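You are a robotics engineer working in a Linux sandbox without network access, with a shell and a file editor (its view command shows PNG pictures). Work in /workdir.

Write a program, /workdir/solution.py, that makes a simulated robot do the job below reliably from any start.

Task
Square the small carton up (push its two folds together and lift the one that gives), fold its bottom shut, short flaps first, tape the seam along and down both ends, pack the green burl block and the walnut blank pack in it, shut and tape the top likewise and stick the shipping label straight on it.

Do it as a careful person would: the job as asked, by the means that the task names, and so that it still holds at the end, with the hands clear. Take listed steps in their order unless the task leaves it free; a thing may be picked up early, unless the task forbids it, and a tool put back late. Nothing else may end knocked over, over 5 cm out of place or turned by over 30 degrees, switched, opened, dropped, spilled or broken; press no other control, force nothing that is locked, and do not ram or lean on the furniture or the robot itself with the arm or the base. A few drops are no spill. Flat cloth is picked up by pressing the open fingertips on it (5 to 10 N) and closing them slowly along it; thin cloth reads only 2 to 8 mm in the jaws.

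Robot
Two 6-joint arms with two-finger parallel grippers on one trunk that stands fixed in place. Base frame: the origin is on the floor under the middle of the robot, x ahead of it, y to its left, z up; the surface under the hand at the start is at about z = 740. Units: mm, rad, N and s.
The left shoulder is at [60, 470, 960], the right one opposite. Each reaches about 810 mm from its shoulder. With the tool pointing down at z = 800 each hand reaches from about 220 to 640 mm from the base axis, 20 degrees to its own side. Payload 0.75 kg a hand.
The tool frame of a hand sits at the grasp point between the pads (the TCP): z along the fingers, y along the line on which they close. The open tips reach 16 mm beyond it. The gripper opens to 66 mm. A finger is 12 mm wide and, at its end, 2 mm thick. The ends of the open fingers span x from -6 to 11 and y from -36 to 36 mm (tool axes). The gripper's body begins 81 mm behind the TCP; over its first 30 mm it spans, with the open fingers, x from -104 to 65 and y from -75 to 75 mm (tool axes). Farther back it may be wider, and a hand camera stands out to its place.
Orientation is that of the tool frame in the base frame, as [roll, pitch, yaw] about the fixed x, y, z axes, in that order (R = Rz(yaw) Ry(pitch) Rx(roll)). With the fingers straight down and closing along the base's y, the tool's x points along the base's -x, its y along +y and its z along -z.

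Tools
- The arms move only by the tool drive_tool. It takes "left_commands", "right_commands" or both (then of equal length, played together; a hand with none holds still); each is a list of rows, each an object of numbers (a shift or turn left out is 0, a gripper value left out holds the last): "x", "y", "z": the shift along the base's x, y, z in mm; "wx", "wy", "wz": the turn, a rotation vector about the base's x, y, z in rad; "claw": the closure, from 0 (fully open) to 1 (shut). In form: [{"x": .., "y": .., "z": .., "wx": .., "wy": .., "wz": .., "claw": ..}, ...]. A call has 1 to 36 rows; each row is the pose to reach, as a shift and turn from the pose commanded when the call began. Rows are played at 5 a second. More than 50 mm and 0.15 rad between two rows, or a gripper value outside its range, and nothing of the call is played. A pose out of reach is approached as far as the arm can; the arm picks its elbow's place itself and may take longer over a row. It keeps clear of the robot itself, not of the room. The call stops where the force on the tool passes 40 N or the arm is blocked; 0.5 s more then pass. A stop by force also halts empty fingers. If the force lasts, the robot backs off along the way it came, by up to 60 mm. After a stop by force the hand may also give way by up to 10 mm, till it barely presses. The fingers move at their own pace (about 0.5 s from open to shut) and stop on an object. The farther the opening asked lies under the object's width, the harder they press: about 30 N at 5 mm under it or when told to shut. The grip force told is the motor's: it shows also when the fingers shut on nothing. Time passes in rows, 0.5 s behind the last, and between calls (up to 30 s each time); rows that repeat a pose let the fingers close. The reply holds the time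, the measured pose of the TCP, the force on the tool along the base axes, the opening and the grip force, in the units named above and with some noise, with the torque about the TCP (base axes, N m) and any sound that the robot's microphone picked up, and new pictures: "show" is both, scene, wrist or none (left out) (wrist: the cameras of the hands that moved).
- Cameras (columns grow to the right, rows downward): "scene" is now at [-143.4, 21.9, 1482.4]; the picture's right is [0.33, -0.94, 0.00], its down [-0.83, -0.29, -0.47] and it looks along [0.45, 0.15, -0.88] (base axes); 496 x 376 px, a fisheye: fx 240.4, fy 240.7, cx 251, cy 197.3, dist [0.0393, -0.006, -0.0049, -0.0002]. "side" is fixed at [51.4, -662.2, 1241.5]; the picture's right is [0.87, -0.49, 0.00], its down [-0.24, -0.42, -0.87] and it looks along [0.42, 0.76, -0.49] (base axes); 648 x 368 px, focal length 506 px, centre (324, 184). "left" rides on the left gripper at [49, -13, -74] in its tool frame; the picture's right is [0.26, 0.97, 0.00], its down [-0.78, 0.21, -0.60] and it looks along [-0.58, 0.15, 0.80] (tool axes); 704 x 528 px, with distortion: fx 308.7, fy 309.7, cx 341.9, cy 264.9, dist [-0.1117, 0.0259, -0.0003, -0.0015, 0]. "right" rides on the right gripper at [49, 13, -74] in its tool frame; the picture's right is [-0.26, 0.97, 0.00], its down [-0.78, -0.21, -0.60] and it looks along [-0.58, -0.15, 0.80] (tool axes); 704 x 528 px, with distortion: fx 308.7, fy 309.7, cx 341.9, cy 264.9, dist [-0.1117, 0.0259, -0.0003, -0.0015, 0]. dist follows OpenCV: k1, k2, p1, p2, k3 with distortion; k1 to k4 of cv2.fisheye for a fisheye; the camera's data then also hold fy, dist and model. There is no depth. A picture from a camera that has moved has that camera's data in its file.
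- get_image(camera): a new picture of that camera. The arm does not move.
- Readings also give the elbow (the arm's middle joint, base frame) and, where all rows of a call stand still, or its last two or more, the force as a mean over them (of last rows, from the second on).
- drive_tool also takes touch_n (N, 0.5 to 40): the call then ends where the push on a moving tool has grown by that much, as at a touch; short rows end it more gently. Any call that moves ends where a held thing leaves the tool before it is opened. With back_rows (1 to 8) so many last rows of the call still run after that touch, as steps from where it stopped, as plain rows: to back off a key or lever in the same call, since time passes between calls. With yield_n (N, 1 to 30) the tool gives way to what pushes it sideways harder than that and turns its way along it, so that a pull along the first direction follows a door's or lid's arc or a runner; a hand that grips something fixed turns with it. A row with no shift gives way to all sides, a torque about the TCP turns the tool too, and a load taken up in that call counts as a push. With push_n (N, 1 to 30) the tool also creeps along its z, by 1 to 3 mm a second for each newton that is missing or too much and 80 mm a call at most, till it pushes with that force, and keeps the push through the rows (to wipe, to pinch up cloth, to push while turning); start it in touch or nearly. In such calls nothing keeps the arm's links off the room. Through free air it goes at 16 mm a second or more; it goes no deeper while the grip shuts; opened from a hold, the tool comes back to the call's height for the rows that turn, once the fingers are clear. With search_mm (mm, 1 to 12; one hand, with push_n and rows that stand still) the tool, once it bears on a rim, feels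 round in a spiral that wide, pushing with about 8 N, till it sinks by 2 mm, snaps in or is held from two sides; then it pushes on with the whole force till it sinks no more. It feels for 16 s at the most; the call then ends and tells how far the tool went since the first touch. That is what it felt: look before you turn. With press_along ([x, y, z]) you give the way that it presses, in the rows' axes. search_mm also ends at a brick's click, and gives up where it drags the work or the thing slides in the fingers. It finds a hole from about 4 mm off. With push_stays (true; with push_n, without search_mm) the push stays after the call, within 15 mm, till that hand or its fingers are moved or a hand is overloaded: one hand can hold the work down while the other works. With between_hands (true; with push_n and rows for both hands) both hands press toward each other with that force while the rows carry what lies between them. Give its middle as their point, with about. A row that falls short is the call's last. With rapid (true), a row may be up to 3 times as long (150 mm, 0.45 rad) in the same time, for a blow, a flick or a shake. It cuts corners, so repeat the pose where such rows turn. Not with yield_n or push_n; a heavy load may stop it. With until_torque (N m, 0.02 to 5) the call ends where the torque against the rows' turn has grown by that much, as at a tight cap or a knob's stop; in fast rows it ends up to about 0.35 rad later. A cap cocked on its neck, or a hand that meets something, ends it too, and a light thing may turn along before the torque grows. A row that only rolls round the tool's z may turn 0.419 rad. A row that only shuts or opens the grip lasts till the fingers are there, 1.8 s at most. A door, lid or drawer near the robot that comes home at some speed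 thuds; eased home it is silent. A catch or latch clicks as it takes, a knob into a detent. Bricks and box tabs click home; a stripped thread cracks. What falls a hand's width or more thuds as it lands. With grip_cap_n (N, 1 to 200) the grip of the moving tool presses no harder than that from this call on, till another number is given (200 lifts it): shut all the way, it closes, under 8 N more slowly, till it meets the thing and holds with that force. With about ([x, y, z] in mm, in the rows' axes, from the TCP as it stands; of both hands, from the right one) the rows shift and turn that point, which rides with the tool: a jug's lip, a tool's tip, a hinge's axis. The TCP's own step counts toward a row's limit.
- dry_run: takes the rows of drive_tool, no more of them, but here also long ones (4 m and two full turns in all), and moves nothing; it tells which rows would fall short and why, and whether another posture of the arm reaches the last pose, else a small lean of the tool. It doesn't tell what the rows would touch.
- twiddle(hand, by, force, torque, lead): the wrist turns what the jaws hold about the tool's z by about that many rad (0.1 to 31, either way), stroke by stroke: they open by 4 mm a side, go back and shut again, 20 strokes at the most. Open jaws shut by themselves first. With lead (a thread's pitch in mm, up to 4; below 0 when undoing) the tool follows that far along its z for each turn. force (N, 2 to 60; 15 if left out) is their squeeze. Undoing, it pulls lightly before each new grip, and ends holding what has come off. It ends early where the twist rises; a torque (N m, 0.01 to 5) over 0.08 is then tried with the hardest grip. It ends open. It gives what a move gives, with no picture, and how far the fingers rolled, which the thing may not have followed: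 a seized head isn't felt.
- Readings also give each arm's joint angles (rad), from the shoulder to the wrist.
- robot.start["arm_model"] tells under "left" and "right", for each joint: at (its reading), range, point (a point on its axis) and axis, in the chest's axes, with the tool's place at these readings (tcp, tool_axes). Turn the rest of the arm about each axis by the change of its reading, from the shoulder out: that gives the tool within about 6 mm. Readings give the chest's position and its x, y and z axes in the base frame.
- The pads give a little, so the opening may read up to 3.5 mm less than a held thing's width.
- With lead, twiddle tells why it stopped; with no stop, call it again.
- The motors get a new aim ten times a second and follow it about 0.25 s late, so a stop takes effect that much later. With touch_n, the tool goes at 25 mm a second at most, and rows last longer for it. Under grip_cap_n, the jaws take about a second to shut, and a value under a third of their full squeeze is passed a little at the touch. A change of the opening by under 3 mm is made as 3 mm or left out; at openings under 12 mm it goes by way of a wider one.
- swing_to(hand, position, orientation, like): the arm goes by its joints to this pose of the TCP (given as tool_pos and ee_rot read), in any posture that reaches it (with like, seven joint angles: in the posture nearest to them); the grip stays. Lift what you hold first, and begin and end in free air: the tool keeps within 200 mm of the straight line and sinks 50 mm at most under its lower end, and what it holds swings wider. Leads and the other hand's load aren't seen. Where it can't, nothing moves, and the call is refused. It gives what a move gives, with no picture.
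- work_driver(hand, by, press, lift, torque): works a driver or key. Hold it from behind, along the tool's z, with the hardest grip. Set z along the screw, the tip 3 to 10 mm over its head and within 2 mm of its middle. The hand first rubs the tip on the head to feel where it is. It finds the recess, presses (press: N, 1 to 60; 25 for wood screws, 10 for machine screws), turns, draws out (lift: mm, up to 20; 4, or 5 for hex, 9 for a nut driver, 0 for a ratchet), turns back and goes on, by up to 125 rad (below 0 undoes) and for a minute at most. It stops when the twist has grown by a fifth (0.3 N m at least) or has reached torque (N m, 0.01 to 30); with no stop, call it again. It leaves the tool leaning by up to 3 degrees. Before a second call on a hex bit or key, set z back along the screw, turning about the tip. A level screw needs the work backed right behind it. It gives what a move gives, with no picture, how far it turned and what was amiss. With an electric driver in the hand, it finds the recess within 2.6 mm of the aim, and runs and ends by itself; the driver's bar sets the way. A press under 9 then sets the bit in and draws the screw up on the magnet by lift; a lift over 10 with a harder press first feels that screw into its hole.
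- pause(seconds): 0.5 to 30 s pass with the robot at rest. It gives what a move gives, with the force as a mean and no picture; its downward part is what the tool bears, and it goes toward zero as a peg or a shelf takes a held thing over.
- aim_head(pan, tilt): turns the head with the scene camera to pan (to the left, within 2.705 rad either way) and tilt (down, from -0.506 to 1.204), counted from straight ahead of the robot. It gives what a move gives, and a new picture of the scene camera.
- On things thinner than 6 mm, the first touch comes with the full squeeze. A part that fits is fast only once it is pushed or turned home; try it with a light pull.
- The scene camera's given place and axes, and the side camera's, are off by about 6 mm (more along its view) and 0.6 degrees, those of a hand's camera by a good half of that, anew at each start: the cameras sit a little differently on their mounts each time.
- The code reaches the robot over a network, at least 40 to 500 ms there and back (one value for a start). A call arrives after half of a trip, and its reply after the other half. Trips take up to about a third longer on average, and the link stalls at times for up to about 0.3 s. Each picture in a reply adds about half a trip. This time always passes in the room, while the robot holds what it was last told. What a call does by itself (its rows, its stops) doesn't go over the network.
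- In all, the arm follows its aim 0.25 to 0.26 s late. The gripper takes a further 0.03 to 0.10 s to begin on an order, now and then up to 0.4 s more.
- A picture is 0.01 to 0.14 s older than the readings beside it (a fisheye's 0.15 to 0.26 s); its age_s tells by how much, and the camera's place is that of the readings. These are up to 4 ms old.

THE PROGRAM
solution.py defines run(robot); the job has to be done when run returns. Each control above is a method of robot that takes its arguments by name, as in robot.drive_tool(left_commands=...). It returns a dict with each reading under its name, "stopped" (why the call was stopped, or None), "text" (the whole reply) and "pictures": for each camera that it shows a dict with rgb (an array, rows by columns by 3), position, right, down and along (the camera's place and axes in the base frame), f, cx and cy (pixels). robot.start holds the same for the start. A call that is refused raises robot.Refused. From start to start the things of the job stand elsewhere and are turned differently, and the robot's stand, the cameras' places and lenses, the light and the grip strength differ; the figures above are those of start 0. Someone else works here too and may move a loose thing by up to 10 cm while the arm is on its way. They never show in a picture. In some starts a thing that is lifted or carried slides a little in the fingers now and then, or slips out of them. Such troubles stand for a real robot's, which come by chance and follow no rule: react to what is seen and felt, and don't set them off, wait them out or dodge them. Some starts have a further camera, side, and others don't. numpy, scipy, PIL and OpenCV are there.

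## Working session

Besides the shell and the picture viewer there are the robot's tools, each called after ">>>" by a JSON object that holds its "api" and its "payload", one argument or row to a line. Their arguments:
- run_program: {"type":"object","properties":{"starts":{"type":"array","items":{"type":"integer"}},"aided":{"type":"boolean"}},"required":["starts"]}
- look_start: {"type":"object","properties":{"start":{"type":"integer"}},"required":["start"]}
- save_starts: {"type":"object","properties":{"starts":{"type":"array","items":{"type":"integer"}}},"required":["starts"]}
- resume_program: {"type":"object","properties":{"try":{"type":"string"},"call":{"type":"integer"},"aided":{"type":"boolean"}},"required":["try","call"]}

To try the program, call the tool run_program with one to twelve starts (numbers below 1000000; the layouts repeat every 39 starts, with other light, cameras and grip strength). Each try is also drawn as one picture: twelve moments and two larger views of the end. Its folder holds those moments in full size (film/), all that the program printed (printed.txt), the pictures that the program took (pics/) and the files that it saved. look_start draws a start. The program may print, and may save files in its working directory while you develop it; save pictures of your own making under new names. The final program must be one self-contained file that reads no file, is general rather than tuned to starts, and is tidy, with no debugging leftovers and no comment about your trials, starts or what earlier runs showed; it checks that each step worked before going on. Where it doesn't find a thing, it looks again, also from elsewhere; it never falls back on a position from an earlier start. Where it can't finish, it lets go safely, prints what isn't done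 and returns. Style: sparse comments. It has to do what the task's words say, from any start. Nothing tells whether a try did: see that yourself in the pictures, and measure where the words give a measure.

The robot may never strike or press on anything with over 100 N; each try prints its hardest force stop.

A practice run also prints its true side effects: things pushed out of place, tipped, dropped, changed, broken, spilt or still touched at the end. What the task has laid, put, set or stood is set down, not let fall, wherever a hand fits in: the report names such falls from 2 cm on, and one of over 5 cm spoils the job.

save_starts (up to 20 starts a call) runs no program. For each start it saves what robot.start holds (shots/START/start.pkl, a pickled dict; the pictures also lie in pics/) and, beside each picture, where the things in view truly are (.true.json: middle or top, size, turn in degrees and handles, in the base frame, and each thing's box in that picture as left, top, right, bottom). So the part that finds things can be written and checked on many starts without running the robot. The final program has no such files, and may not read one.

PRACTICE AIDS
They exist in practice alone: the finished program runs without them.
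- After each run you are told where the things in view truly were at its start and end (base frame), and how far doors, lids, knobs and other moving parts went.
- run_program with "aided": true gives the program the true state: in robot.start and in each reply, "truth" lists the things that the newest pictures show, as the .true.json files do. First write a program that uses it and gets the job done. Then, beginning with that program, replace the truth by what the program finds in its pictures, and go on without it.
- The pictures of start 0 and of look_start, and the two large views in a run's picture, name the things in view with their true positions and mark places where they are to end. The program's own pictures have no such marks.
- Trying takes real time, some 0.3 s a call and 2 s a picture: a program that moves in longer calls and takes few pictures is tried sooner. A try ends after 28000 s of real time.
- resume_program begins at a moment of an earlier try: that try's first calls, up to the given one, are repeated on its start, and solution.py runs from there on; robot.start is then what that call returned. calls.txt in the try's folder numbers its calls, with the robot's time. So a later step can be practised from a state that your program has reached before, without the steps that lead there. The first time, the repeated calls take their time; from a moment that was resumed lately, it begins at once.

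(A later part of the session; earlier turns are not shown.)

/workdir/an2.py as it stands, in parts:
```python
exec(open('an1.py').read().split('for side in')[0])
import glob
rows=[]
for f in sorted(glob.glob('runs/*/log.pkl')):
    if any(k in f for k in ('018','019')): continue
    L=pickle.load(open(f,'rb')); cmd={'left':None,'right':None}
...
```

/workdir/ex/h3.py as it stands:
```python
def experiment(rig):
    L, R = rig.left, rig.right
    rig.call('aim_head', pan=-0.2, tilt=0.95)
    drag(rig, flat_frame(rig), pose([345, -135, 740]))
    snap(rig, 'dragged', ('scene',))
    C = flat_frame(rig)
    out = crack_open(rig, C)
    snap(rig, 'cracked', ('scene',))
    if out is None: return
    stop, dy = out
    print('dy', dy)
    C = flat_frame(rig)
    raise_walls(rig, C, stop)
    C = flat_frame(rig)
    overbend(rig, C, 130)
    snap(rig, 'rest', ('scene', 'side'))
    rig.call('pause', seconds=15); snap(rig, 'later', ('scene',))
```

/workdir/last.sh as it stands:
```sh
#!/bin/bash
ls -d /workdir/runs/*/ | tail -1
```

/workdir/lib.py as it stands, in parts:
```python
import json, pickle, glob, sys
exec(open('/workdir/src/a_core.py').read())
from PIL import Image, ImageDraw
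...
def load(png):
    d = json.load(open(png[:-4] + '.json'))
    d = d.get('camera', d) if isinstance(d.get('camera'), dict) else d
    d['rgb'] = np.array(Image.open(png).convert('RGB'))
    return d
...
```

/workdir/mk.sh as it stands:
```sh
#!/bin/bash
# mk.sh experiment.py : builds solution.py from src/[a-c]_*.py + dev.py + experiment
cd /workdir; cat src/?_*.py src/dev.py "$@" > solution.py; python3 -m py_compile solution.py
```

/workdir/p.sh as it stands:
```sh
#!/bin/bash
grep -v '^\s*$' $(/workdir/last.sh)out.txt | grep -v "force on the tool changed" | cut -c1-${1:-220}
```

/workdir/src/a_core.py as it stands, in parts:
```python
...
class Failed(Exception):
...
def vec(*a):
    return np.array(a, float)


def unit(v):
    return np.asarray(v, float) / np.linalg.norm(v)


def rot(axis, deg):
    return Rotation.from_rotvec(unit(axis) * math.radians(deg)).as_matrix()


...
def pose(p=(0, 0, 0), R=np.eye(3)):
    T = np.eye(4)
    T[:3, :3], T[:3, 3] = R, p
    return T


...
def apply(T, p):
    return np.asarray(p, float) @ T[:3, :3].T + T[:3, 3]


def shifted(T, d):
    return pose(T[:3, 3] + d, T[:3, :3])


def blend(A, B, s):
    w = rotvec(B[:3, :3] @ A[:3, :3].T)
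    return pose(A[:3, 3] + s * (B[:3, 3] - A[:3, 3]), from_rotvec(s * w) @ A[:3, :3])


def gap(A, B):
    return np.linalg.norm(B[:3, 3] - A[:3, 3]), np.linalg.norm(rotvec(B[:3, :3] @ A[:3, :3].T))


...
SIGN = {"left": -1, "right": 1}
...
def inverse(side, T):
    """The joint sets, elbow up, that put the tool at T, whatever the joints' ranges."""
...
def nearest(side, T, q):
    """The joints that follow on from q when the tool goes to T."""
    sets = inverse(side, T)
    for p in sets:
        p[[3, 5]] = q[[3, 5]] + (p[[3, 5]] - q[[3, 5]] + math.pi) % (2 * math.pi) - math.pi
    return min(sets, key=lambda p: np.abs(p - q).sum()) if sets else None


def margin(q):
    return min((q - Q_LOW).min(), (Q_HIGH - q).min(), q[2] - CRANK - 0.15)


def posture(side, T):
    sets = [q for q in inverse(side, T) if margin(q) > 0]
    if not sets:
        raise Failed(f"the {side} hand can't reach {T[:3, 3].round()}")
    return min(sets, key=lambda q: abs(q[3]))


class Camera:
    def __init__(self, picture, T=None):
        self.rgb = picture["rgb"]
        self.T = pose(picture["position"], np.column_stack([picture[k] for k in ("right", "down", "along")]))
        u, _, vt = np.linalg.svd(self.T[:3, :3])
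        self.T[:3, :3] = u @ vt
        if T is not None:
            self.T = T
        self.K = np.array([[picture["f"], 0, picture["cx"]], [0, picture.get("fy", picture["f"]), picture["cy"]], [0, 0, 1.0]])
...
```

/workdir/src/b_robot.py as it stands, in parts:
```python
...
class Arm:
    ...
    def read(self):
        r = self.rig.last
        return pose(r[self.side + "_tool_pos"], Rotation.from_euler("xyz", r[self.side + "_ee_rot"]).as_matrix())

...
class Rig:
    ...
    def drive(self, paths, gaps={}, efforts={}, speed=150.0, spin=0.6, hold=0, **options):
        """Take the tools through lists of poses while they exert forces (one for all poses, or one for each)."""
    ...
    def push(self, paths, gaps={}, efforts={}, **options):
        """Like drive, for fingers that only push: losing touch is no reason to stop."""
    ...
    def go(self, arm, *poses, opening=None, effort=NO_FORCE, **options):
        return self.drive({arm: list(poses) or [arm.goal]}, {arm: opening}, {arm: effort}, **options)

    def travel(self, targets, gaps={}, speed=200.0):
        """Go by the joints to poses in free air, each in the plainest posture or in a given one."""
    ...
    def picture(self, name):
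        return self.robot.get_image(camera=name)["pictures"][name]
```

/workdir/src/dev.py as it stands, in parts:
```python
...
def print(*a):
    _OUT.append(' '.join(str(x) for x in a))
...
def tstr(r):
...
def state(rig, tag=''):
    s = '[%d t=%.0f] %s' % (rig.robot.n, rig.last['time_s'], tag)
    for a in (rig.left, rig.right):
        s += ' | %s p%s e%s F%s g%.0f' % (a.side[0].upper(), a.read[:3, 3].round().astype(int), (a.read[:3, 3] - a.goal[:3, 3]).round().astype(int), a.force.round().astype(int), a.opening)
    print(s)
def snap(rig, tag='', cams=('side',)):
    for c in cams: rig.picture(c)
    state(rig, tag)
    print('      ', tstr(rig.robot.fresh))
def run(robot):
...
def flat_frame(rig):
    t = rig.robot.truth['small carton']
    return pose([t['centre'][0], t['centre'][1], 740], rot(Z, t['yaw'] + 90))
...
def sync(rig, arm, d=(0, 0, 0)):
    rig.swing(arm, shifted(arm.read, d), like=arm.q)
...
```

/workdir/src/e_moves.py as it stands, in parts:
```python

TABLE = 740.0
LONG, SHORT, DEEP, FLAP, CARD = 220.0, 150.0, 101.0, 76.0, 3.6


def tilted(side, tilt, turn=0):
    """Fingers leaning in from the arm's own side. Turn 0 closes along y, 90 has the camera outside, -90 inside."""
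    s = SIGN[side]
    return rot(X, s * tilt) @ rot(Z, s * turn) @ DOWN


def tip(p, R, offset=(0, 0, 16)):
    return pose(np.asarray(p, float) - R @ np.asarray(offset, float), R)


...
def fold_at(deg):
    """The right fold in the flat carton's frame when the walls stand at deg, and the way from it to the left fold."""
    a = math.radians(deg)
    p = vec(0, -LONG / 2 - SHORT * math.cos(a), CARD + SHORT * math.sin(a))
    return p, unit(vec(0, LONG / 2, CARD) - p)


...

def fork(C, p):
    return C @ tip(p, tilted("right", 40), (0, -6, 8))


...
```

View /workdir/v/a.png

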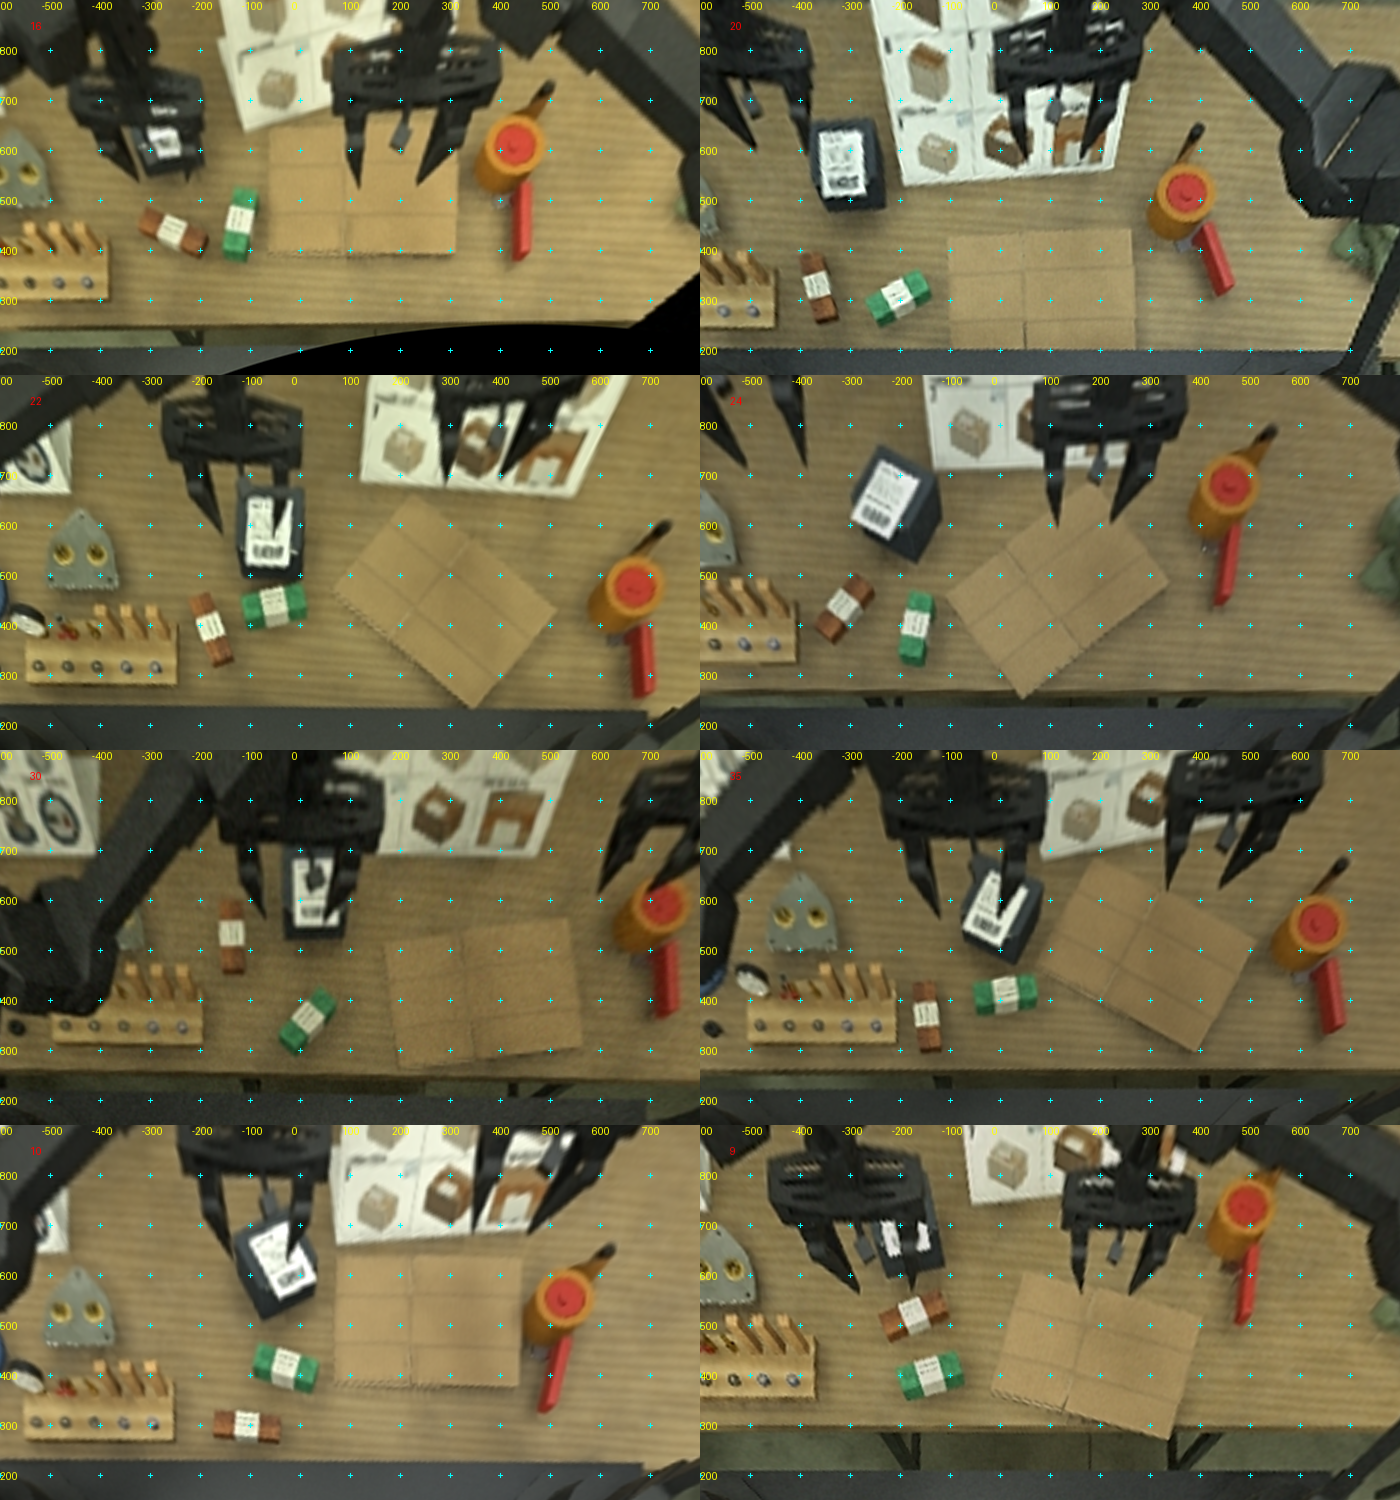

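```bash
cd /workdir; python3 - <<'E'
s=open('mont.py').read()
print(s)
import pickle,subprocess
d=subprocess.getoutput('./last.sh')
for e in pickle.load(open(d+'/log.pkl','rb')):
    if e['n'] in (23,):
        print(e['reply']['text'][:1500]); 
        for k in ('left_commands','right_commands'):
            print([[round(r[a]) for a in 'xyz'] for r in e['args'][k]])
E
```

```text
#!/usr/bin/env python3
"""mont.py out cols scale files...  (file may end in @x0,y0,x1,y1)"""
import sys,os
from PIL import Image, ImageDraw
def mont(out,cols,scale,files):
    ims=[]
    for f in files:
        crop=None
        if '@' in f: f,c=f.split('@'); crop=tuple(map(int,c.split(',')))
        im=Image.open(f).convert('RGB')
        if crop: im=im.crop(crop)
        im=im.resize((int(im.width*scale),int(im.height*scale)),Image.LANCZOS)
        ImageDraw.Draw(im).text((3,3),os.path.basename(f)[:-4],fill=(255,255,0))
        ims.append(im)
    W=max(i.width for i in ims);H=max(i.height for i in ims)
    rows=(len(ims)+cols-1)//cols
    M=Image.new('RGB',(W*cols,H*rows))
    for i,im in enumerate(ims): M.paste(im,((i%cols)*W,(i//cols)*H))
    M.save(out)
if __name__=='__main__':
    mont(sys.argv[1],int(sys.argv[2]),float(sys.argv[3]),sys.argv[4:])

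time_s: 46.9
left_tool_pos: [335.4, 22.7, 753.7]
left_ee_rot: [-3.138, -0.613, -1.457]
left_contact_force: [0.3, 1.1, -0.1]
left_moment: [-0.02, 0.02, 0.01]
left_finger_gap: 40.0
left_grasp_force: 0.1
left_joint angles: [0.906, 0.695, 0.0, 1.778, 1.189, 0.328, 1.504]
left_elbow: [207.0, 283.1, 1153.1]
right_tool_pos: [367.8, -209.4, 908.3]
right_ee_rot: [2.424, 0.007, -3.012]
right_contact_force: [-2.5, -1.3, -0.6]
right_moment: [0.0, -0.01, 0.07]
right_finger_gap: 30.1
right_grasp_force: 0.0
right_joint angles: [0.382, 0.183, 0.0, 2.054, 0.916, 0.929, -0.335]
right_elbow: [165.0, -428.1, 1244.0]
left joints allow a turn about the tool's z of: [4.538, -1.571]
right joints allow a turn about the tool's z of: [3.316, -2.618]
chest position: [-0.1, -0.0, 960.2]
chest axes: [[1.0, 0.0, 0.0], [0.0, 1.0, 0.0], [0.0, 0.0, 1.0]]
head pan, tilt: [-0.201, 0.948]
[[0, 0, 0], [0, 0, 0], [0, 0, 0], [-2, -4, 3], [-4, -9, 6], [-7, -13, 9], [-9, -18, 12], [-9, -18, 12], [-10, -19, 13], [-10, -19, 13], [-10, -19, 13], [-10, -19, 13], [-10, -19, 13], [-10, -19, 13], [-9, -18, 12], [-9, -17, 11], [-8, -16, 11], [-8, -15, 10], [-7, -14, 10], [-7, -14, 9], [-7, -14, 9], [-7, -14, 9], [-7, -14, 9]]
[[0, 12, 3], [-1, 23, 4], [-2, 35, 4], [-4, 39, 4], [-6, 44, 4], [-9, 49, 4], [-11, 53, 4], [-14, 56, 14], [-15, 60, 24], [-16, 65, 36], [-17, 70, 47], [-18, 78, 58], [-18, 86, 69], [-17, 94, 80], [-18, 103, 89], [-19, 112, 96], [-20, 121, 104], [-20, 133, 109], [-22, 144, 115], [-23, 155, 120], [-25, 166, 121], [-27, 177, 121], [-29, 188, 120]]
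```

```bash
cd /workdir; python3 - <<'E'
s=open('mont.py').read()
s=s.replace("    ims=[]\n","    import glob\n    files=[g+('@'+f.split('@')[1] if '@' in f else '') for f in files for g in sorted(glob.glob(f.split('@')[0]))]\n    ims=[]\n")
open('mont.py','w').write(s)
s=open('src/e_moves.py').read()
s=s[:s.index("def fork(")]
s+='''def fork(C, deg, width=40, back=0):
    """The right hand with a finger on either side of the raised fold."""
    tilt = np.interp(deg, (95, 140), (40, 22))
    t, a = math.radians(tilt), math.radians(max(deg, 90 - tilt))
    upper = fold_at(deg)[0] + vec(0, width * (math.cos(t) + math.sin(t) / math.tan(a)) - 3, CARD)
    return C @ tip(upper, tilted("right", tilt), (0, width / 2, 16 + back))


def raise_walls(rig, C, stop):
    L, R = rig.left, rig.right
    ey = C[:3, 1]
    rig.go(R, shifted(R.goal, 40 * Z))
    rig.travel({R: shifted(fork(C, 17, back=55), -10 * ey)}, {R: 40})
    rig.go(R, shifted(fork(C, 17), -10 * ey), speed=60)
    snap(rig, 'forked', ('scene',))
    angles = [17, 22, 30, 45, 60, 75, 90]
    forces = [6, 12, 13, 14, 14, 13, 12]
    rig.push({L: [stop] * 7, R: [fork(C, t) for t in angles]},
             efforts={L: [-0.6 * f * ey - 12 * Z for f in forces], R: [f * C[:3, :3] @ fold_at(t)[1] for t, f in zip(angles, forces)]}, speed=70)
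    snap(rig, 'up', ('scene',))
    rig.push({R: [fork(C, 93)]}, efforts={R: 7 * ey - 20 * Z}, speed=40)
    snap(rig, 'down', ('scene',))
    rig.push({L: [stop, shifted(stop, 25 * ey + 6 * Z), shifted(stop, 50 * ey + 70 * Z), shifted(stop, 190 * ey + 170 * Z)]})
    snap(rig, 'left out', ('scene',))


def overbend(rig, C, angle):
    R, ey = rig.right, C[:3, 1]
    angles = np.linspace(100, angle, 5)
    rig.push({R: [fork(C, t) for t in angles]}, efforts={R: [5 * ey - np.interp(t, (100, 120), (18, 12)) * Z for t in angles]}, speed=60, hold=3)
    snap(rig, 'over', ('scene',))
    rig.push({R: [fork(C, t) for t in np.linspace(angle, 80, 6)[1:]] + [fork(C, 80, back=60)]}, speed=80)
'''
open('src/e_moves.py','w').write(s)
E
./mk.sh ex/h3.py
```

```text
(no output)
```

>>> {"api": "run_program", "payload": {
  "starts": [32],
  "aided": true
}}

```text
start 32: the program ran to its end; ended at 78 s after 36 calls; force stops 0; side effects: none; picture: runs/037_start32/film.png
truly, at the start (base frame, mm): small carton middle [417.0, -20.0, 742.0], turned -84.0 degrees; green burl block middle [390.0, 190.0, 757.0], turned -5.0 degrees; small carton inside top [373.0, -24.0, 818.0], turned -84.0 degrees; walnut blank pack middle [404.0, 340.0, 751.0], turned 96.0 degrees; shipping label middle [584.0, 305.0, 815.0], turned -118.0 degrees; small carton front bottom flap middle [329.0, -29.0, 742.0], turned to 0.0 degrees (shut 90.0, open 0.0); small carton left bottom flap middle [329.0, 6.0, 748.0], turned to 0.0 degrees (shut 90.0, open 0.0); small carton back bottom flap middle [345.0, -178.0, 751.0], turned to 0.0 degrees (shut 90.0, open 0.0); small carton left wall middle [413.0, 15.0, 748.0], turned to 2.0 degrees (shut 90.0, open 0.0); maple pen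 blank middle [397.0, 465.0, 785.0], turned -90.0 degrees; small carton back wall middle [433.0, -169.0, 751.0], turned to 178.0 degrees (shut 90.0, open 0.0); maple pen blank middle [397.0, 510.0, 785.0], turned -90.0 degrees; label feeder middle [607.0, 292.0, 777.0], turned -118.0 degrees; blue sealing ring middle [331.0, 481.0, 767.0], turned -90.0 degrees; small carton left top flap middle [498.0, 24.0, 748.0], turned to 0.0 degrees (shut 90.0, open 0.0); small carton front top flap middle [505.0, -10.0, 742.0], turned to 0.0 degrees (shut 90.0, open 0.0)
truly, at the end (base frame, mm): small carton middle [367.0, -85.0, 742.0], turned -83.0 degrees; green burl block middle [390.0, 190.0, 757.0], turned -5.0 degrees; walnut blank pack middle [404.0, 340.0, 751.0], turned 96.0 degrees; shipping label middle [584.0, 305.0, 815.0], turned -118.0 degrees; small carton right wall middle [382.0, -210.0, 817.0], turned to 79.4 degrees (shut 90.0, open 0.0); small carton back wall middle [370.0, -112.0, 893.0], turned to 100.6 degrees (shut 90.0, open 0.0); small carton right bottom flap middle [297.0, -219.0, 817.0], turned to -0.0 degrees (shut 90.0, open 0.0); small carton right top flap middle [466.0, -200.0, 817.0], turned to 0.2 degrees (shut 90.0, open 0.0); small carton back bottom flap middle [282.0, -122.0, 893.0], turned to 0.0 degrees (shut 90.0, open 0.0); small carton back top flap middle [459.0, -102.0, 893.0], turned to -0.2 degrees (shut 90.0, open 0.0); small carton left wall middle [356.0, 13.0, 818.0], turned to 79.4 degrees (shut 90.0, open 0.0); small carton left bottom flap middle [272.0, 3.0, 818.0], turned to 0.0 degrees (shut 90.0, open 0.0); small carton left top flap middle [440.0, 22.0, 818.0], turned to 0.0 degrees (shut 90.0, open 0.0); red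 tape gun middle [510.0, -426.0, 769.0], turned 36.0 degrees; small carton front bottom flap middle [279.0, -95.0, 742.0], turned to 0.1 degrees (shut 90.0, open 0.0); small carton front top flap middle [456.0, -75.0, 742.0], turned to 0.0 degrees (shut 90.0, open 0.0)
truly, parts that move: small carton front bottom flap turns from 90 (shut) to 0 (open) degrees: 0 at the start, 0 to 0.1 on the way, 0.1 at the end; small carton left bottom flap turns from 90 (shut) to 0 (open) degrees: 0 at the start, 0 to 0 on the way, 0 at the end; small carton back bottom flap turns from 90 (shut) to 0 (open) degrees: 0 at the start, 0 to 0 on the way, 0 at the end; small carton left wall turns from 90 (shut) to 0 (open) degrees: 2 at the start, 2 to 134.3 on the way, 79.4 at the end; small carton back wall turns from 90 (shut) to 0 (open) degrees: 178 at the start, 45.7 to 178 on the way, 100.6 at the end; small carton left top flap turns from 90 (shut) to 0 (open) degrees: 0 at the start, 0 to 0 on the way, 0 at the end; small carton front top flap turns from 90 (shut) to 0 (open) degrees: 0 at the start, 0 to 0 on the way, 0 at the end; small carton back top flap turns from 90 (shut) to 0 (open) degrees: 0 at the start, -0.2 to 0 on the way, -0.2 at the end
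```

```bash
cd /workdir; ./p.sh | tail -n +8
```

```text
dy 17.307202233177435
[23 t=42] forked | L p[350  38 756] e[-2  3  4] F[ 1 -1 13] g40 | R p[ 404 -326  796] e[7 0 5] F[1 0 1] g40
       Ktf=-0.2 Kw=162.7 carton[367, -87, 742] y-83 t0; fbf=0.1 lw=17.3
[25 t=47] up | L p[352  41 757] e[0 6 6] F[-2  8 20] g40 | R p[ 377 -184  898] e[-4 11  1] F[-2 -2  2] g38
       Ktf=-0.2 Kw=84.2 carton[365, -89, 742] y-84 t0; fbf=0.1 lw=95.8
[27 t=49] down | L p[352  41 757] e[0 6 6] F[-1  7 14] g40 | R p[ 377 -179  896] e[-4 10  0] F[-3 -4 17] g40
       Ktf=-0.2 Kw=81.7 carton[365, -89, 742] y-84 t0; fbf=0.1 lw=98.3
[29 t=53] left out | L p[328 222 929] e[-1 -2  8] F[ 2 -2 -1] g40 | R p[ 376 -176  895] e[-4 13 -2] F[ 1  0 12] g41
       Ktf=-0.2 Kw=79.2 carton[365, -89, 742] y-84 t0; fbf=0.1 lw=100.8
[31 t=56] over | L p[326 223 929] e[-3 -1  8] F[ 1 -1 -1] g40 | R p[ 364 -105  860] e[-3  4 -8] F[-1 -1  3] g40
       Ktf=-0.2 Kw=45.7 carton[365, -89, 742] y-84 t0; fbf=0.1 lw=134.3 rtf=0.2 rw=134.3
[34 t=61] rest | L p[326 223 929] e[-3 -1  8] F[ 3 -1 -1] g40 | R p[ 387 -252  942] e[4 4 1] F[-1  0 -1] g39
       Ktf=-0.2 Kw=100.6 carton[367, -85, 742] y-83 t0; fbf=0.1 lw=79.4
[36 t=77] later | L p[326 223 929] e[-3 -1  8] F[ 2 -1 -1] g40 | R p[ 387 -253  942] e[4 4 2] F[-1  1 -3] g39
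       Ktf=-0.2 Kw=100.6 carton[367, -85, 742] y-83 t0; fbf=0.1 lw=79.4
```

```bash
cd /workdir
cat > src/c_carton.py <<'E'


TABLE = 740.0
LONG, SHORT, DEEP, FLAP, CARD = 220.0, 150.0, 101.0, 76.0, 3.6
LYING = np.array([[0, 0, 1], [1, 0, 0], [0, 1, 0.0]])


def panels(angle=90.0, upper=(0, 0, 0, 0), lower=(0, 0, 0, 0)):
    """Pose and half sizes of the walls, the upper and the lower flaps, each four in the order -y, +x, +y, -x.

    The carton's frame has x along the seam and z along the tube; a panel's z points outward."""
    a = math.radians(angle)
    d = vec(-math.cos(a), math.sin(a), 0) * SHORT / 2
    corners = [-X * LONG / 2 - d, X * LONG / 2 - d, X * LONG / 2 + d, -X * LONG / 2 + d]
    walls, flaps = [], {1: [], -1: []}
    for i in range(4):
        p, q = corners[i], corners[(i + 1) % 4]
        along, half = unit(q - p), np.linalg.norm(q - p) / 2
        out, reach = np.cross(along, Z), DEEP / 2 - CARD * (i % 2)
        walls.append((pose((p + q) / 2 + out * CARD / 2, np.column_stack([along, Z, out])), vec(half, reach, CARD / 2)))
        for s, bends in ((1, upper), (-1, lower)):
            b = math.radians(bends[i])
            up, face = s * Z * math.cos(b) - out * math.sin(b), out * math.cos(b) + s * Z * math.sin(b)
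            middle = (p + q) / 2 + s * Z * reach + up * FLAP / 2 + face * CARD / 2
            flaps[s].append((pose(middle, np.column_stack([np.cross(up, face), up, face])), vec(half - 3, FLAP / 2, CARD / 2)))
    return walls + flaps[1] + flaps[-1]
E
python3 - <<'E'
s=open('/workdir/src/e_moves.py').read()
s=s.replace('''TABLE = 740.0
LONG, SHORT, DEEP, FLAP, CARD = 220.0, 150.0, 101.0, 76.0, 3.6


''','')
s+='''

def tumble(rig, centre, width, to, top, sense=1, tilt=52):
    """Squeeze the carton between both hands and tip it over by a quarter turn about y. centre and to: its middle."""
    L, R = rig.left, rig.right
    start = centre @ pose(R=rot(Y, -45 * sense))
    hands = {a: tip((0, -SIGN[a.side] * width / 2, 0), tilted(a.side, tilt, 90), (-3.5, 0, 16)) for a in (L, R)}
    inward = {a: SIGN[a.side] * centre[:3, 1] for a in hands}
    held = {a: start @ T for a, T in hands.items()}
    rig.travel({a: shifted(T, -50 * inward[a] + 110 * Z) for a, T in held.items()}, {L: 0, R: 56})
    rig.drive({a: [shifted(T, -25 * inward[a])] for a, T in held.items()})
    rig.push({a: [T] for a, T in held.items()}, speed=50)
    way = [start, start]
    for s in np.linspace(0, 1, 7):
        W = blend(centre, to, s) @ pose(R=rot(Y, (90 * s - 45) * sense))
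        W[2, 3] = top
        way.append(W)
    way.append(shifted(to, -3 * Z) @ pose(R=rot(Y, 45 * sense)))
    rig.push({a: [way[0] @ T] for a, T in hands.items()}, efforts={a: 11 * inward[a] for a in hands})
    snap(rig, 'squeezed', ('scene',))
    rig.push({a: [W @ T for W in way[1:-1]] for a, T in hands.items()}, efforts={a: [11 * SIGN[a.side] * W[:3, 1] for W in way[1:-1]] for a in hands}, speed=120)
    snap(rig, 'turned', ('scene', 'side'))
    rig.push({a: [way[-1] @ T] for a, T in hands.items()}, efforts={a: 11 * SIGN[a.side] * to[:3, 1] for a in hands}, speed=50)
    snap(rig, 'set', ('scene',))
    out = {a: -SIGN[a.side] * to[:3, 1] for a in hands}
    rig.push({a: [a.goal, shifted(a.goal, 25 * out[a]), shifted(a.goal, 70 * out[a] + 110 * Z)] for a in hands})
'''
open('/workdir/src/e_moves.py','w').write(s)
s=open('/workdir/src/dev.py').read()
s+='''NAMES = ['front', 'left', 'back', 'right']
def true_box(rig, cams=('scene',), show=True):
    """pose of the carton (z to its top), wall angle, flap angles from the truth"""
    seen = {}
    for c in cams:
        rig.picture(c)
        seen.update({t['name']: t for t in rig.robot.fresh.get('truth', [])})
    T = rig.robot.truth
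    get = lambda n, d=0: T['small carton ' + n]['now'] if 'small carton ' + n in T else d
    ang = next((seen['small carton %s wall' % n]['now'] if n != 'back' else 180 - seen['small carton back wall']['now'] for n in NAMES[1:] if 'small carton %s wall' % n in seen), get('left wall', 90))
    up, lo = [get(n + ' top flap') for n in NAMES], [get(n + ' bottom flap') for n in NAMES]
    names = ['small carton'] + ['small carton %s wall' % n for n in NAMES[1:]] + ['small carton %s %s flap' % (n, e) for e in ('top', 'bottom') for n in NAMES]
    pairs = [(P[0][:3, 3], seen[n]['centre']) for n, P in zip(names, panels(ang, up, lo)) if n in seen]
    A, B = (np.array(a, float) for a in zip(*pairs))
    Rm = Rotation.align_vectors(B - B.mean(0), A - A.mean(0))[0].as_matrix()
    F = pose(B.mean(0) - Rm @ A.mean(0), Rm)
    if show:
        f = lambda e: ' '.join('%.0f' % seen[n]['now'] if n in seen else '-' for n in ['small carton %s %s flap' % (k, e) for k in NAMES])
        print('      box', F[:3, 3].round().astype(int), 'x', (Rm[:, 0] * 100).round().astype(int), 'z', (Rm[:, 2] * 100).round().astype(int), 'ang %.1f' % ang, 'bot', f('bottom'), 'top', f('top'), 'n%d res %.1f' % (len(A), np.abs(apply(F, A) - B).max()))
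    return F, ang
def level(F):
    """the level frame at F's origin whose x is the nearest to the base's x among F's horizontal axes"""
    best = max((s * F[:3, i] for i in range(3) for s in (1, -1)), key=lambda v: v[0])
    return pose(F[:3, 3], rot(Z, math.degrees(math.atan2(best[1], best[0]))))
def seen(rig, tag='', cams=('scene',)):
    state(rig, tag)
    return true_box(rig, cams)
'''
s=s.replace('''    for c in cams: rig.picture(c)
    state(rig, tag)
    print('      ', tstr(rig.robot.fresh))''','''    try:
        seen(rig, tag, cams)
    except Exception:
        print('      ', tstr(rig.robot.fresh))''')
open('/workdir/src/dev.py','w').write(s)
E
cat > ex/h4.py <<'E'
def experiment(rig):
    L, R = rig.left, rig.right
    sync(rig, L); sync(rig, R)
    C = flat_frame(rig)
    F, ang = true_box(rig)
    C = flat_frame(rig)
    rig.go(R, fork(C, ang, back=30), fork(C, ang), speed=80)
    rig.push({R: [fork(C, ang)]}, efforts={R: -10 * Z})
    rig.push({R: [fork(C, 90)]}, efforts={R: 7 * C[:3, 1] - 20 * Z}, speed=40)
    overbend(rig, C, 146)
    F, ang = seen(rig, 'rest')
    tumble(rig, level(F), LONG + 2 * CARD, pose((370, -130, TABLE + DEEP / 2 + FLAP)), TABLE + 165)
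    seen(rig, 'stood', ('scene', 'side'))
E
./mk.sh ex/h4.py; tail -3 runs/037_start32/calls.txt | cut -c1-150
```

```text
34 61.5 s get_image
35 77.4 s pause
36 77.6 s get_image
```

>>> {"api": "resume_program", "payload": {
  "try": "037_start32",
  "call": 34,
  "aided": true
}}

```text
start 32: the program ran to its end; ended at 85 s after 12 calls; force stops 0; side effects: none; picture: runs/038_start32/film.png
truly, at the start (base frame, mm): small carton middle [417.0, -20.0, 742.0], turned -84.0 degrees; green burl block middle [390.0, 190.0, 757.0], turned -5.0 degrees; small carton inside top [373.0, -24.0, 818.0], turned -84.0 degrees; walnut blank pack middle [404.0, 340.0, 751.0], turned 96.0 degrees; shipping label middle [584.0, 305.0, 815.0], turned -118.0 degrees; small carton front bottom flap middle [329.0, -29.0, 742.0], turned to 0.0 degrees (shut 90.0, open 0.0); small carton left bottom flap middle [329.0, 6.0, 748.0], turned to 0.0 degrees (shut 90.0, open 0.0); small carton back bottom flap middle [345.0, -178.0, 751.0], turned to 0.0 degrees (shut 90.0, open 0.0); small carton left wall middle [413.0, 15.0, 748.0], turned to 2.0 degrees (shut 90.0, open 0.0); maple pen blank middle [397.0, 465.0, 785.0], turned -90.0 degrees; small carton back wall middle [433.0, -169.0, 751.0], turned to 178.0 degrees (shut 90.0, open 0.0); maple pen blank middle [397.0, 510.0, 785.0], turned -90.0 degrees; label feeder middle [607.0, 292.0, 777.0], turned -118.0 degrees; blue sealing ring middle [331.0, 481.0, 767.0], turned -90.0 degrees; small carton left top flap middle [498.0, 24.0, 748.0], turned to 0.0 degrees (shut 90.0, open 0.0); small carton front top flap middle [505.0, -10.0, 742.0], turned to 0.0 degrees (shut 90.0, open 0.0)
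truly, at the end (base frame, mm): small carton middle [367.0, -71.0, 742.0], turned -83.0 degrees; green burl block middle [390.0, 190.0, 757.0], turned -5.0 degrees; walnut blank pack middle [404.0, 340.0, 751.0], turned 96.0 degrees; shipping label middle [584.0, 305.0, 815.0], turned -118.0 degrees; small carton left wall middle [355.0, 37.0, 819.0], turned to 88.1 degrees (shut 90.0, open 0.0); small carton left top flap middle [439.0, 47.0, 819.0], turned to 0.0 degrees (shut 90.0, open 0.0); red tape gun middle [510.0, -426.0, 769.0], turned 36.0 degrees; small carton left bottom flap middle [271.0, 28.0, 819.0], turned to 0.0 degrees (shut 90.0, open 0.0); small carton right top flap middle [465.0, -175.0, 818.0], turned to 0.2 degrees (shut 90.0, open 0.0); small carton right wall middle [380.0, -185.0, 819.0], turned to 88.1 degrees (shut 90.0, open 0.0); small carton back wall middle [368.0, -76.0, 895.0], turned to 91.9 degrees (shut 90.0, open 0.0); small carton back top flap middle [456.0, -66.0, 895.0], turned to -0.1 degrees (shut 90.0, open 0.0); small carton right bottom flap middle [296.0, -194.0, 818.0], turned to -0.0 degrees (shut 90.0, open 0.0); small carton back bottom flap middle [280.0, -86.0, 895.0], turned to 0.0 degrees (shut 90.0, open 0.0); label feeder middle [607.0, 292.0, 777.0], turned -118.0 degrees; small carton front top flap middle [456.0, -61.0, 742.0], turned to 0.0 degrees (shut 90.0, open 0.0)
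truly, parts that move: small carton front bottom flap turns from 90 (shut) to 0 (open) degrees: 0 at the start, 0 to 0.1 on the way, 0.1 at the end; small carton left bottom flap turns from 90 (shut) to 0 (open) degrees: 0 at the start, 0 to 0 on the way, 0 at the end; small carton back bottom flap turns from 90 (shut) to 0 (open) degrees: 0 at the start, 0 to 0 on the way, 0 at the end; small carton left wall turns from 90 (shut) to 0 (open) degrees: 2 at the start, 2 to 135 on the way, 88.1 at the end; small carton back wall turns from 90 (shut) to 0 (open) degrees: 178 at the start, 45 to 178 on the way, 91.9 at the end; small carton left top flap turns from 90 (shut) to 0 (open) degrees: 0 at the start, 0 to 0 on the way, 0 at the end; small carton front top flap turns from 90 (shut) to 0 (open) degrees: 0 at the start, 0 to 0 on the way, 0 at the end; small carton back top flap turns from 90 (shut) to 0 (open) degrees: 0 at the start, -0.2 to 0 on the way, -0.1 at the end
```

```bash
cd /workdir; ./p.sh; d=$(./last.sh); python3 mont.py v/a.png 2 1 "$d/pics/*_side.png"
```

```text
      box [369 -98 818] x [-11  99   0] z [99 11  0] ang 79.4 bot 0 0 0 -0 top 0 0 -0 - n10 res 0.8
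  [7] STOPPED stopped in row 7 (right hand): the held thing left the tool; the commanded pose is now the meas
[8 t=74] over | L p[327 224 929] e[ 0  1 -1] F[0 0 1] g40 | R p[374 -79 858] e[ 8  4 20] F[ -4 -10  24] g40
      box [368 -11 796] x [-11  99   0] z [99 11  0] ang 135.0 bot 0 0 0 -0 top 0 0 -0 0 n12 res 0.6
[10 t=78] rest | L p[327 224 929] e[ 0  1 -1] F[ 1 -1  1] g40 | R p[ 390 -249  946] e[3 3 5] F[-1  0 -1] g40
      box [368 -74 819] x [-11  99   0] z [99 11  0] ang 88.1 bot 0 0 0 -0 top 0 0 -0 - n10 res 0.7
0, TABLE + DEEP / 2 + FLAP)), TABLE + 165)
    ~~~~~~^^^^^^^^^^^^^^^^^^^^^^^^^^^^^^^^^^^^^^^^^^^^^^^^^^^^^^^^^^^^^^^^^^^^^^^^^^^^^^^^^^^^^^^^^
  File "solution.py", line 494, in tumble
    rig.drive({a: [shifted(T, -25 * inward[a])] for a, T in held.items()})
    ~~~~~~~~~^^^^^^^^^^^^^^^^^^^^^^^^^^^^^^^^^^^^^^^^^^^^^^^^^^^^^^^^^^^^^
  File "solution.py", line 314, in drive
    commands = {a: a.commands(steps[a] + steps[a][-1:] * hold) for a in arms}
                   ~~~~~~~~~~^^^^^^^^^^^^^^^^^^^^^^^^^^^^^^^^^
  File "solution.py", line 255, in commands
    raise Failed(f"the {self.side} hand can't reach {T[:3, 3].round()}")
<run_path>.Failed: the right hand can't reach [ 382. -245.  906.]
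```

```bash
cd /workdir; python3 - <<'E'
s=open('src/a_core.py').read()
old=s[s.index("def posture("):s.index("class Camera")]
new='''def ease(side, poses):
    """How far from the joints' ends and from a straight wrist a path stays at best, and the joints to begin it with."""
    fine = poses[:1]
    for A, B in zip(poses, poses[1:]):
        n = math.ceil(max(gap(A, B)[0] / 40, gap(A, B)[1] / 0.15, 1))
        fine += [blend(A, B, (k + 1) / n) for k in range(n)]
    best = (-9.0, None)
    for start in inverse(side, poses[0]):
        q, worst = start, 0.3
        for T in fine:
            new = nearest(side, T, q)
            if new is None:
                return -9.0, None
            worst, q = min(worst, margin(new), 0.8 - np.abs(new - q).max()), new
        best = max(best, (worst - 0.02 * abs(start[3]), start), key=lambda b: b[0])
    return best


def posture(side, *poses):
    score, q = ease(side, list(poses))
    if score < -0.08:
        raise Failed(f"the {side} hand can't reach {poses[-1][:3, 3].round()}")
    return q


'''
s=s.replace(old,new)
open('src/a_core.py','w').write(s)
E
cat > t1.py <<'E'
import glob
for f in sorted(glob.glob('src/?_*.py')): exec(open(f).read())
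np.set_printoptions(precision=2, suppress=True, linewidth=200)
for (cx,cy,w) in [(360,-100,227),(360,-220,227),(380,-150,157)]:
  for side in ('left','right'):
    for turn in (90,-90,0,180):
        out=[]
        for tilt in (40,52,65):
          for a0 in (-45,-60,-30):
            H=tip((0,-SIGN[side]*w/2,0),tilted(side,tilt,turn))
            P=[pose((cx,cy,z),rot(Y,a0+a))@H for a,z in ((0,818),(0,905),(45,905),(90,905),(90,866))]
            out.append(ease(side,P)[0])
        print(cx,cy,w,side,turn,np.array(out))
E
python3 t1.py
```

```text
360 -100 227 left 90 [ 0.29  0.29 -0.36  0.3   0.3   0.29  0.29  0.29  0.29]
360 -100 227 left -90 [ 0.29  0.29 -0.41  0.03 -1.91  0.25  0.25  0.22  0.25]
360 -100 227 left 0 [ 0.29  0.29 -0.41  0.03 -0.34  0.25  0.25  0.22  0.25]
360 -100 227 left 180 [ 0.21  0.25 -0.36  0.3   0.3   0.29  0.29  0.29  0.29]
360 -100 227 right 90 [0.28 0.29 0.1  0.29 0.29 0.2  0.28 0.28 0.27]
360 -100 227 right -90 [ 0.21 -0.03  0.25  0.25  0.25  0.26  0.26  0.26  0.26]
360 -100 227 right 0 [ 0.21 -0.03  0.25  0.25  0.25  0.26  0.26  0.26  0.26]
360 -100 227 right 180 [0.28 0.26 0.1  0.29 0.29 0.2  0.28 0.28 0.27]
360 -220 227 left 90 [-9.    0.13 -9.   -0.46 -0.46  0.07  0.29  0.3   0.21]
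360 -220 227 left -90 [-9.   -0.97 -9.   -2.3  -2.25  0.03  0.24  0.05  0.17]
360 -220 227 left 0 [-9.    0.11 -9.   -0.85 -0.68  0.03  0.24  0.05  0.17]
360 -220 227 left 180 [-9.    0.13 -9.   -0.46 -0.46  0.07  0.29  0.3   0.21]
360 -220 227 right 90 [ 0.14  0.27 -0.04  0.18  0.28  0.03  0.19  0.27  0.09]
360 -220 227 right -90 [0.26 0.24 0.26 0.26 0.26 0.27 0.27 0.27 0.27]
360 -220 227 right 0 [0.26 0.13 0.26 0.26 0.23 0.27 0.27 0.27 0.27]
360 -220 227 right 180 [ 0.14  0.16 -0.04  0.18  0.25  0.03  0.19  0.27  0.09]
380 -150 157 left 90 [-0.14 -0.14 -9.    0.   -0.    0.11  0.29  0.29  0.24]
380 -150 157 left -90 [-1.12 -0.99 -9.   -0.06 -2.17  0.08  0.25  0.16  0.21]
380 -150 157 left 0 [-0.14 -0.14 -9.   -0.06 -0.6   0.08  0.25  0.16  0.21]
380 -150 157 left 180 [-0.14 -0.14 -9.    0.   -0.    0.11  0.29  0.29  0.24]
380 -150 157 right 90 [0.24 0.3  0.05 0.28 0.29 0.15 0.28 0.28 0.23]
380 -150 157 right -90 [0.25 0.1  0.26 0.25 0.25 0.26 0.26 0.26 0.26]
380 -150 157 right 0 [0.25 0.1  0.26 0.25 0.25 0.26 0.26 0.26 0.26]
380 -150 157 right 180 [0.24 0.27 0.05 0.28 0.29 0.15 0.28 0.28 0.23]
```

```bash
cd /workdir; python3 - <<'E'
s=open('src/e_moves.py').read()
s=s[:s.index("def tumble(")]
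s+='''def tumble(rig, centre, width, to, top, sense=1, tilt=60):
    """Squeeze the carton between both hands and tip it over by a quarter turn about y. centre and to: its middle."""
    L, R = rig.left, rig.right
    way = [centre @ pose(R=rot(Y, -45 * sense))]
    for s in np.linspace(0, 1, 7):
        way.append(blend(centre, to, s) @ pose(R=rot(Y, (90 * s - 45) * sense)))
        way[-1][2, 3] = top
    way.append(shifted(to, -3 * Z) @ pose(R=rot(Y, 45 * sense)))
    paths, inward = {}, {}
    for a in (L, R):
        hand = tip((0, -SIGN[a.side] * width / 2, 0), tilted(a.side, tilt, 90), (-3.5, 0, 16))
        paths[a], inward[a] = [W @ hand for W in way], np.array([SIGN[a.side] * W[:3, 1] for W in way])
    rig.travel({a: posture(a.side, shifted(p[0], -50 * inward[a][0] + 110 * Z), *p) for a, p in paths.items()}, {L: 0, R: 56})
    rig.drive({a: [shifted(p[0], -25 * inward[a][0])] for a, p in paths.items()})
    rig.push({a: p[:1] for a, p in paths.items()}, speed=50)
    rig.push({a: p[:1] for a, p in paths.items()}, efforts={a: 11 * f[0] for a, f in inward.items()})
    snap(rig, 'squeezed', ('scene',))
    rig.push({a: p[1:-1] for a, p in paths.items()}, efforts={a: 11 * f[1:-1] for a, f in inward.items()}, speed=120)
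    snap(rig, 'turned', ('scene', 'side'))
    rig.push({a: p[-1:] for a, p in paths.items()}, efforts={a: 11 * f[-1] for a, f in inward.items()}, speed=50)
    snap(rig, 'set', ('scene',))
    rig.push({a: [a.goal, shifted(a.goal, -25 * f[-1]), shifted(a.goal, -70 * f[-1] + 110 * Z)] for a, f in inward.items()})
'''
open('src/e_moves.py','w').write(s)
E
cat > ex/h5.py <<'E'
def experiment(rig):
    L, R = rig.left, rig.right
    sync(rig, L); sync(rig, R)
    F, ang = seen(rig, 'rest')
    tumble(rig, level(F), LONG + 2 * CARD, pose((370, -110, TABLE + DEEP / 2 + FLAP)), TABLE + 165)
    seen(rig, 'stood', ('scene', 'side'))
E
./mk.sh ex/h5.py; cat runs/038_start32/calls.txt | tail -5
```

```text
42 73.8 s drive_tool
43 74.0 s get_image
44 78.1 s drive_tool
45 78.3 s get_image
46 84.5 s drive_tool
```

>>> {"api": "resume_program", "payload": {
  "try": "038_start32",
  "call": 45,
  "aided": true
}}

```text
start 32: the program ran to its end; ended at 104 s after 16 calls; force stops 0; side effects: none; picture: runs/039_start32/film.png
truly, at the start (base frame, mm): small carton middle [417.0, -20.0, 742.0], turned -84.0 degrees; green burl block middle [390.0, 190.0, 757.0], turned -5.0 degrees; small carton inside top [373.0, -24.0, 818.0], turned -84.0 degrees; walnut blank pack middle [404.0, 340.0, 751.0], turned 96.0 degrees; shipping label middle [584.0, 305.0, 815.0], turned -118.0 degrees; small carton front bottom flap middle [329.0, -29.0, 742.0], turned to 0.0 degrees (shut 90.0, open 0.0); small carton left bottom flap middle [329.0, 6.0, 748.0], turned to 0.0 degrees (shut 90.0, open 0.0); small carton back bottom flap middle [345.0, -178.0, 751.0], turned to 0.0 degrees (shut 90.0, open 0.0); small carton left wall middle [413.0, 15.0, 748.0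], turned to 2.0 degrees (shut 90.0, open 0.0); maple pen blank middle [397.0, 465.0, 785.0], turned -90.0 degrees; small carton back wall middle [433.0, -169.0, 751.0], turned to 178.0 degrees (shut 90.0, open 0.0); maple pen blank middle [397.0, 510.0, 785.0], turned -90.0 degrees; label feeder middle [607.0, 292.0, 777.0], turned -118.0 degrees; blue sealing ring middle [331.0, 481.0, 767.0], turned -90.0 degrees; small carton left top flap middle [498.0, 24.0, 748.0], turned to 0.0 degrees (shut 90.0, open 0.0); small carton front top flap middle [505.0, -10.0, 742.0], turned to 0.0 degrees (shut 90.0, open 0.0)
truly, at the end (base frame, mm): small carton middle [369.0, -44.0, 742.0], turned -96.0 degrees; green burl block middle [390.0, 190.0, 757.0], turned -5.0 degrees; walnut blank pack middle [404.0, 340.0, 751.0], turned 96.0 degrees; shipping label middle [584.0, 305.0, 815.0], turned -118.0 degrees; small carton left wall middle [380.0, 65.0, 819.0], turned to 88.1 degrees (shut 90.0, open 0.0); small carton back wall middle [369.0, -48.0, 895.0], turned to 91.9 degrees (shut 90.0, open 0.0); small carton left bottom flap middle [296.0, 74.0, 819.0], turned to 0.0 degrees (shut 90.0, open 0.0); small carton left top flap middle [465.0, 57.0, 819.0], turned to 0.0 degrees (shut 90.0, open 0.0); small carton back bottom flap middle [280.0, -40.0, 895.0], turned to 0.0 degrees (shut 90.0, open 0.0); small carton back top flap middle [457.0, -57.0, 895.0], turned to -0.1 degrees (shut 90.0, open 0.0); small carton right wall middle [358.0, -157.0, 819.0], turned to 88.1 degrees (shut 90.0, open 0.0); small carton right top flap middle [443.0, -166.0, 818.0], turned to 0.2 degrees (shut 90.0, open 0.0); small carton right bottom flap middle [273.0, -149.0, 818.0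], turned to -0.0 degrees (shut 90.0, open 0.0); small carton front bottom flap middle [281.0, -35.0, 742.0], turned to 0.1 degrees (shut 90.0, open 0.0); red tape gun middle [510.0, -426.0, 769.0], turned 36.0 degrees; label feeder middle [607.0, 292.0, 777.0], turned -118.0 degrees
truly, parts that move: small carton front bottom flap turns from 90 (shut) to 0 (open) degrees: 0 at the start, 0 to 0.1 on the way, 0.1 at the end; small carton left bottom flap turns from 90 (shut) to 0 (open) degrees: 0 at the start, 0 to 0 on the way, 0 at the end; small carton back bottom flap turns from 90 (shut) to 0 (open) degrees: 0 at the start, 0 to 0 on the way, 0 at the end; small carton left wall turns from 90 (shut) to 0 (open) degrees: 2 at the start, 2 to 135 on the way, 88.1 at the end; small carton back wall turns from 90 (shut) to 0 (open) degrees: 178 at the start, 45 to 178 on the way, 91.9 at the end; small carton left top flap turns from 90 (shut) to 0 (open) degrees: 0 at the start, 0 to 0 on the way, 0 at the end; small carton front top flap turns from 90 (shut) to 0 (open) degrees: 0 at the start, 0 to 1.1 on the way, 1.1 at the end; small carton right wall turns from 90 (shut) to 0 (open) degrees: 79.4 at the start, 75 to 135 on the way, 88.1 at the end
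```

```bash
cd /workdir; ./p.sh; d=$(./last.sh); python3 mont.py v/a.png 2 1 "$d/pics/*_side.png"; tail -2 $d/calls.txt
```

```text
[2 t=80] rest | L p[326 224 929] e[0 0 0] F[ 0 -1 -1] g40 | R p[ 390 -250  946] e[0 0 0] F[0 0 0] g40
      box [368 -74 819] x [-11  99   0] z [99 11  0] ang 88.1 bot 0 0 0 -0 top 0 0 -0 0 n12 res 0.7
[7 t=92] squeezed | L p[350  53 822] e[ 0 -2 -1] F[-2  8  1] g0 | R p[ 380 -201  822] e[1 1 0] F[ 0 -8  1] g56
      box [364 -69 819] x [ -6 100   0] z [100   6   0] ang 91.5 bot 0 0 0 -0 top 0 0 -0 0 n12 res 0.6
[9 t=98] turned | L p[358   6 909] e[-16 -13   0] F[-2  1  1] g0 | R p[ 366 -226  909] e[-8 13  0] F[-2  0  0] g56
      box [367 -57 818] x [  9 100   0] z [100  -9   0] ang 82.2 bot 0 0 0 -0 top 0 0 -0 0 n12 res 0.7
[12 t=101] set | L p[356 -12 904] e[-18 -31  37] F[-4 -4 20] g0 | R p[ 368 -225  868] e[-6 14  1] F[-1  0  1] g56
      box [366 -66 816] x [  9 100   0] z [100  -9   0] ang 75.0 bot 0 0 0 -0 top 0 0 -0 0 n12 res 0.7
[14 t=103] stood | L p[373  89 969] e[-1  0 -8] F[ 2 -1 -1] g0 | R p[ 373 -310  972] e[-1  0 -5] F[-1 -1 -2] g56
      box [369 -46 819] x [ 10 100   0] z [100 -10   0] ang 88.1 bot 0 0 0 -0 top 1 0 -0 0 n12 res 0.8
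60 103.6 s get_image
61 104.0 s get_image
```

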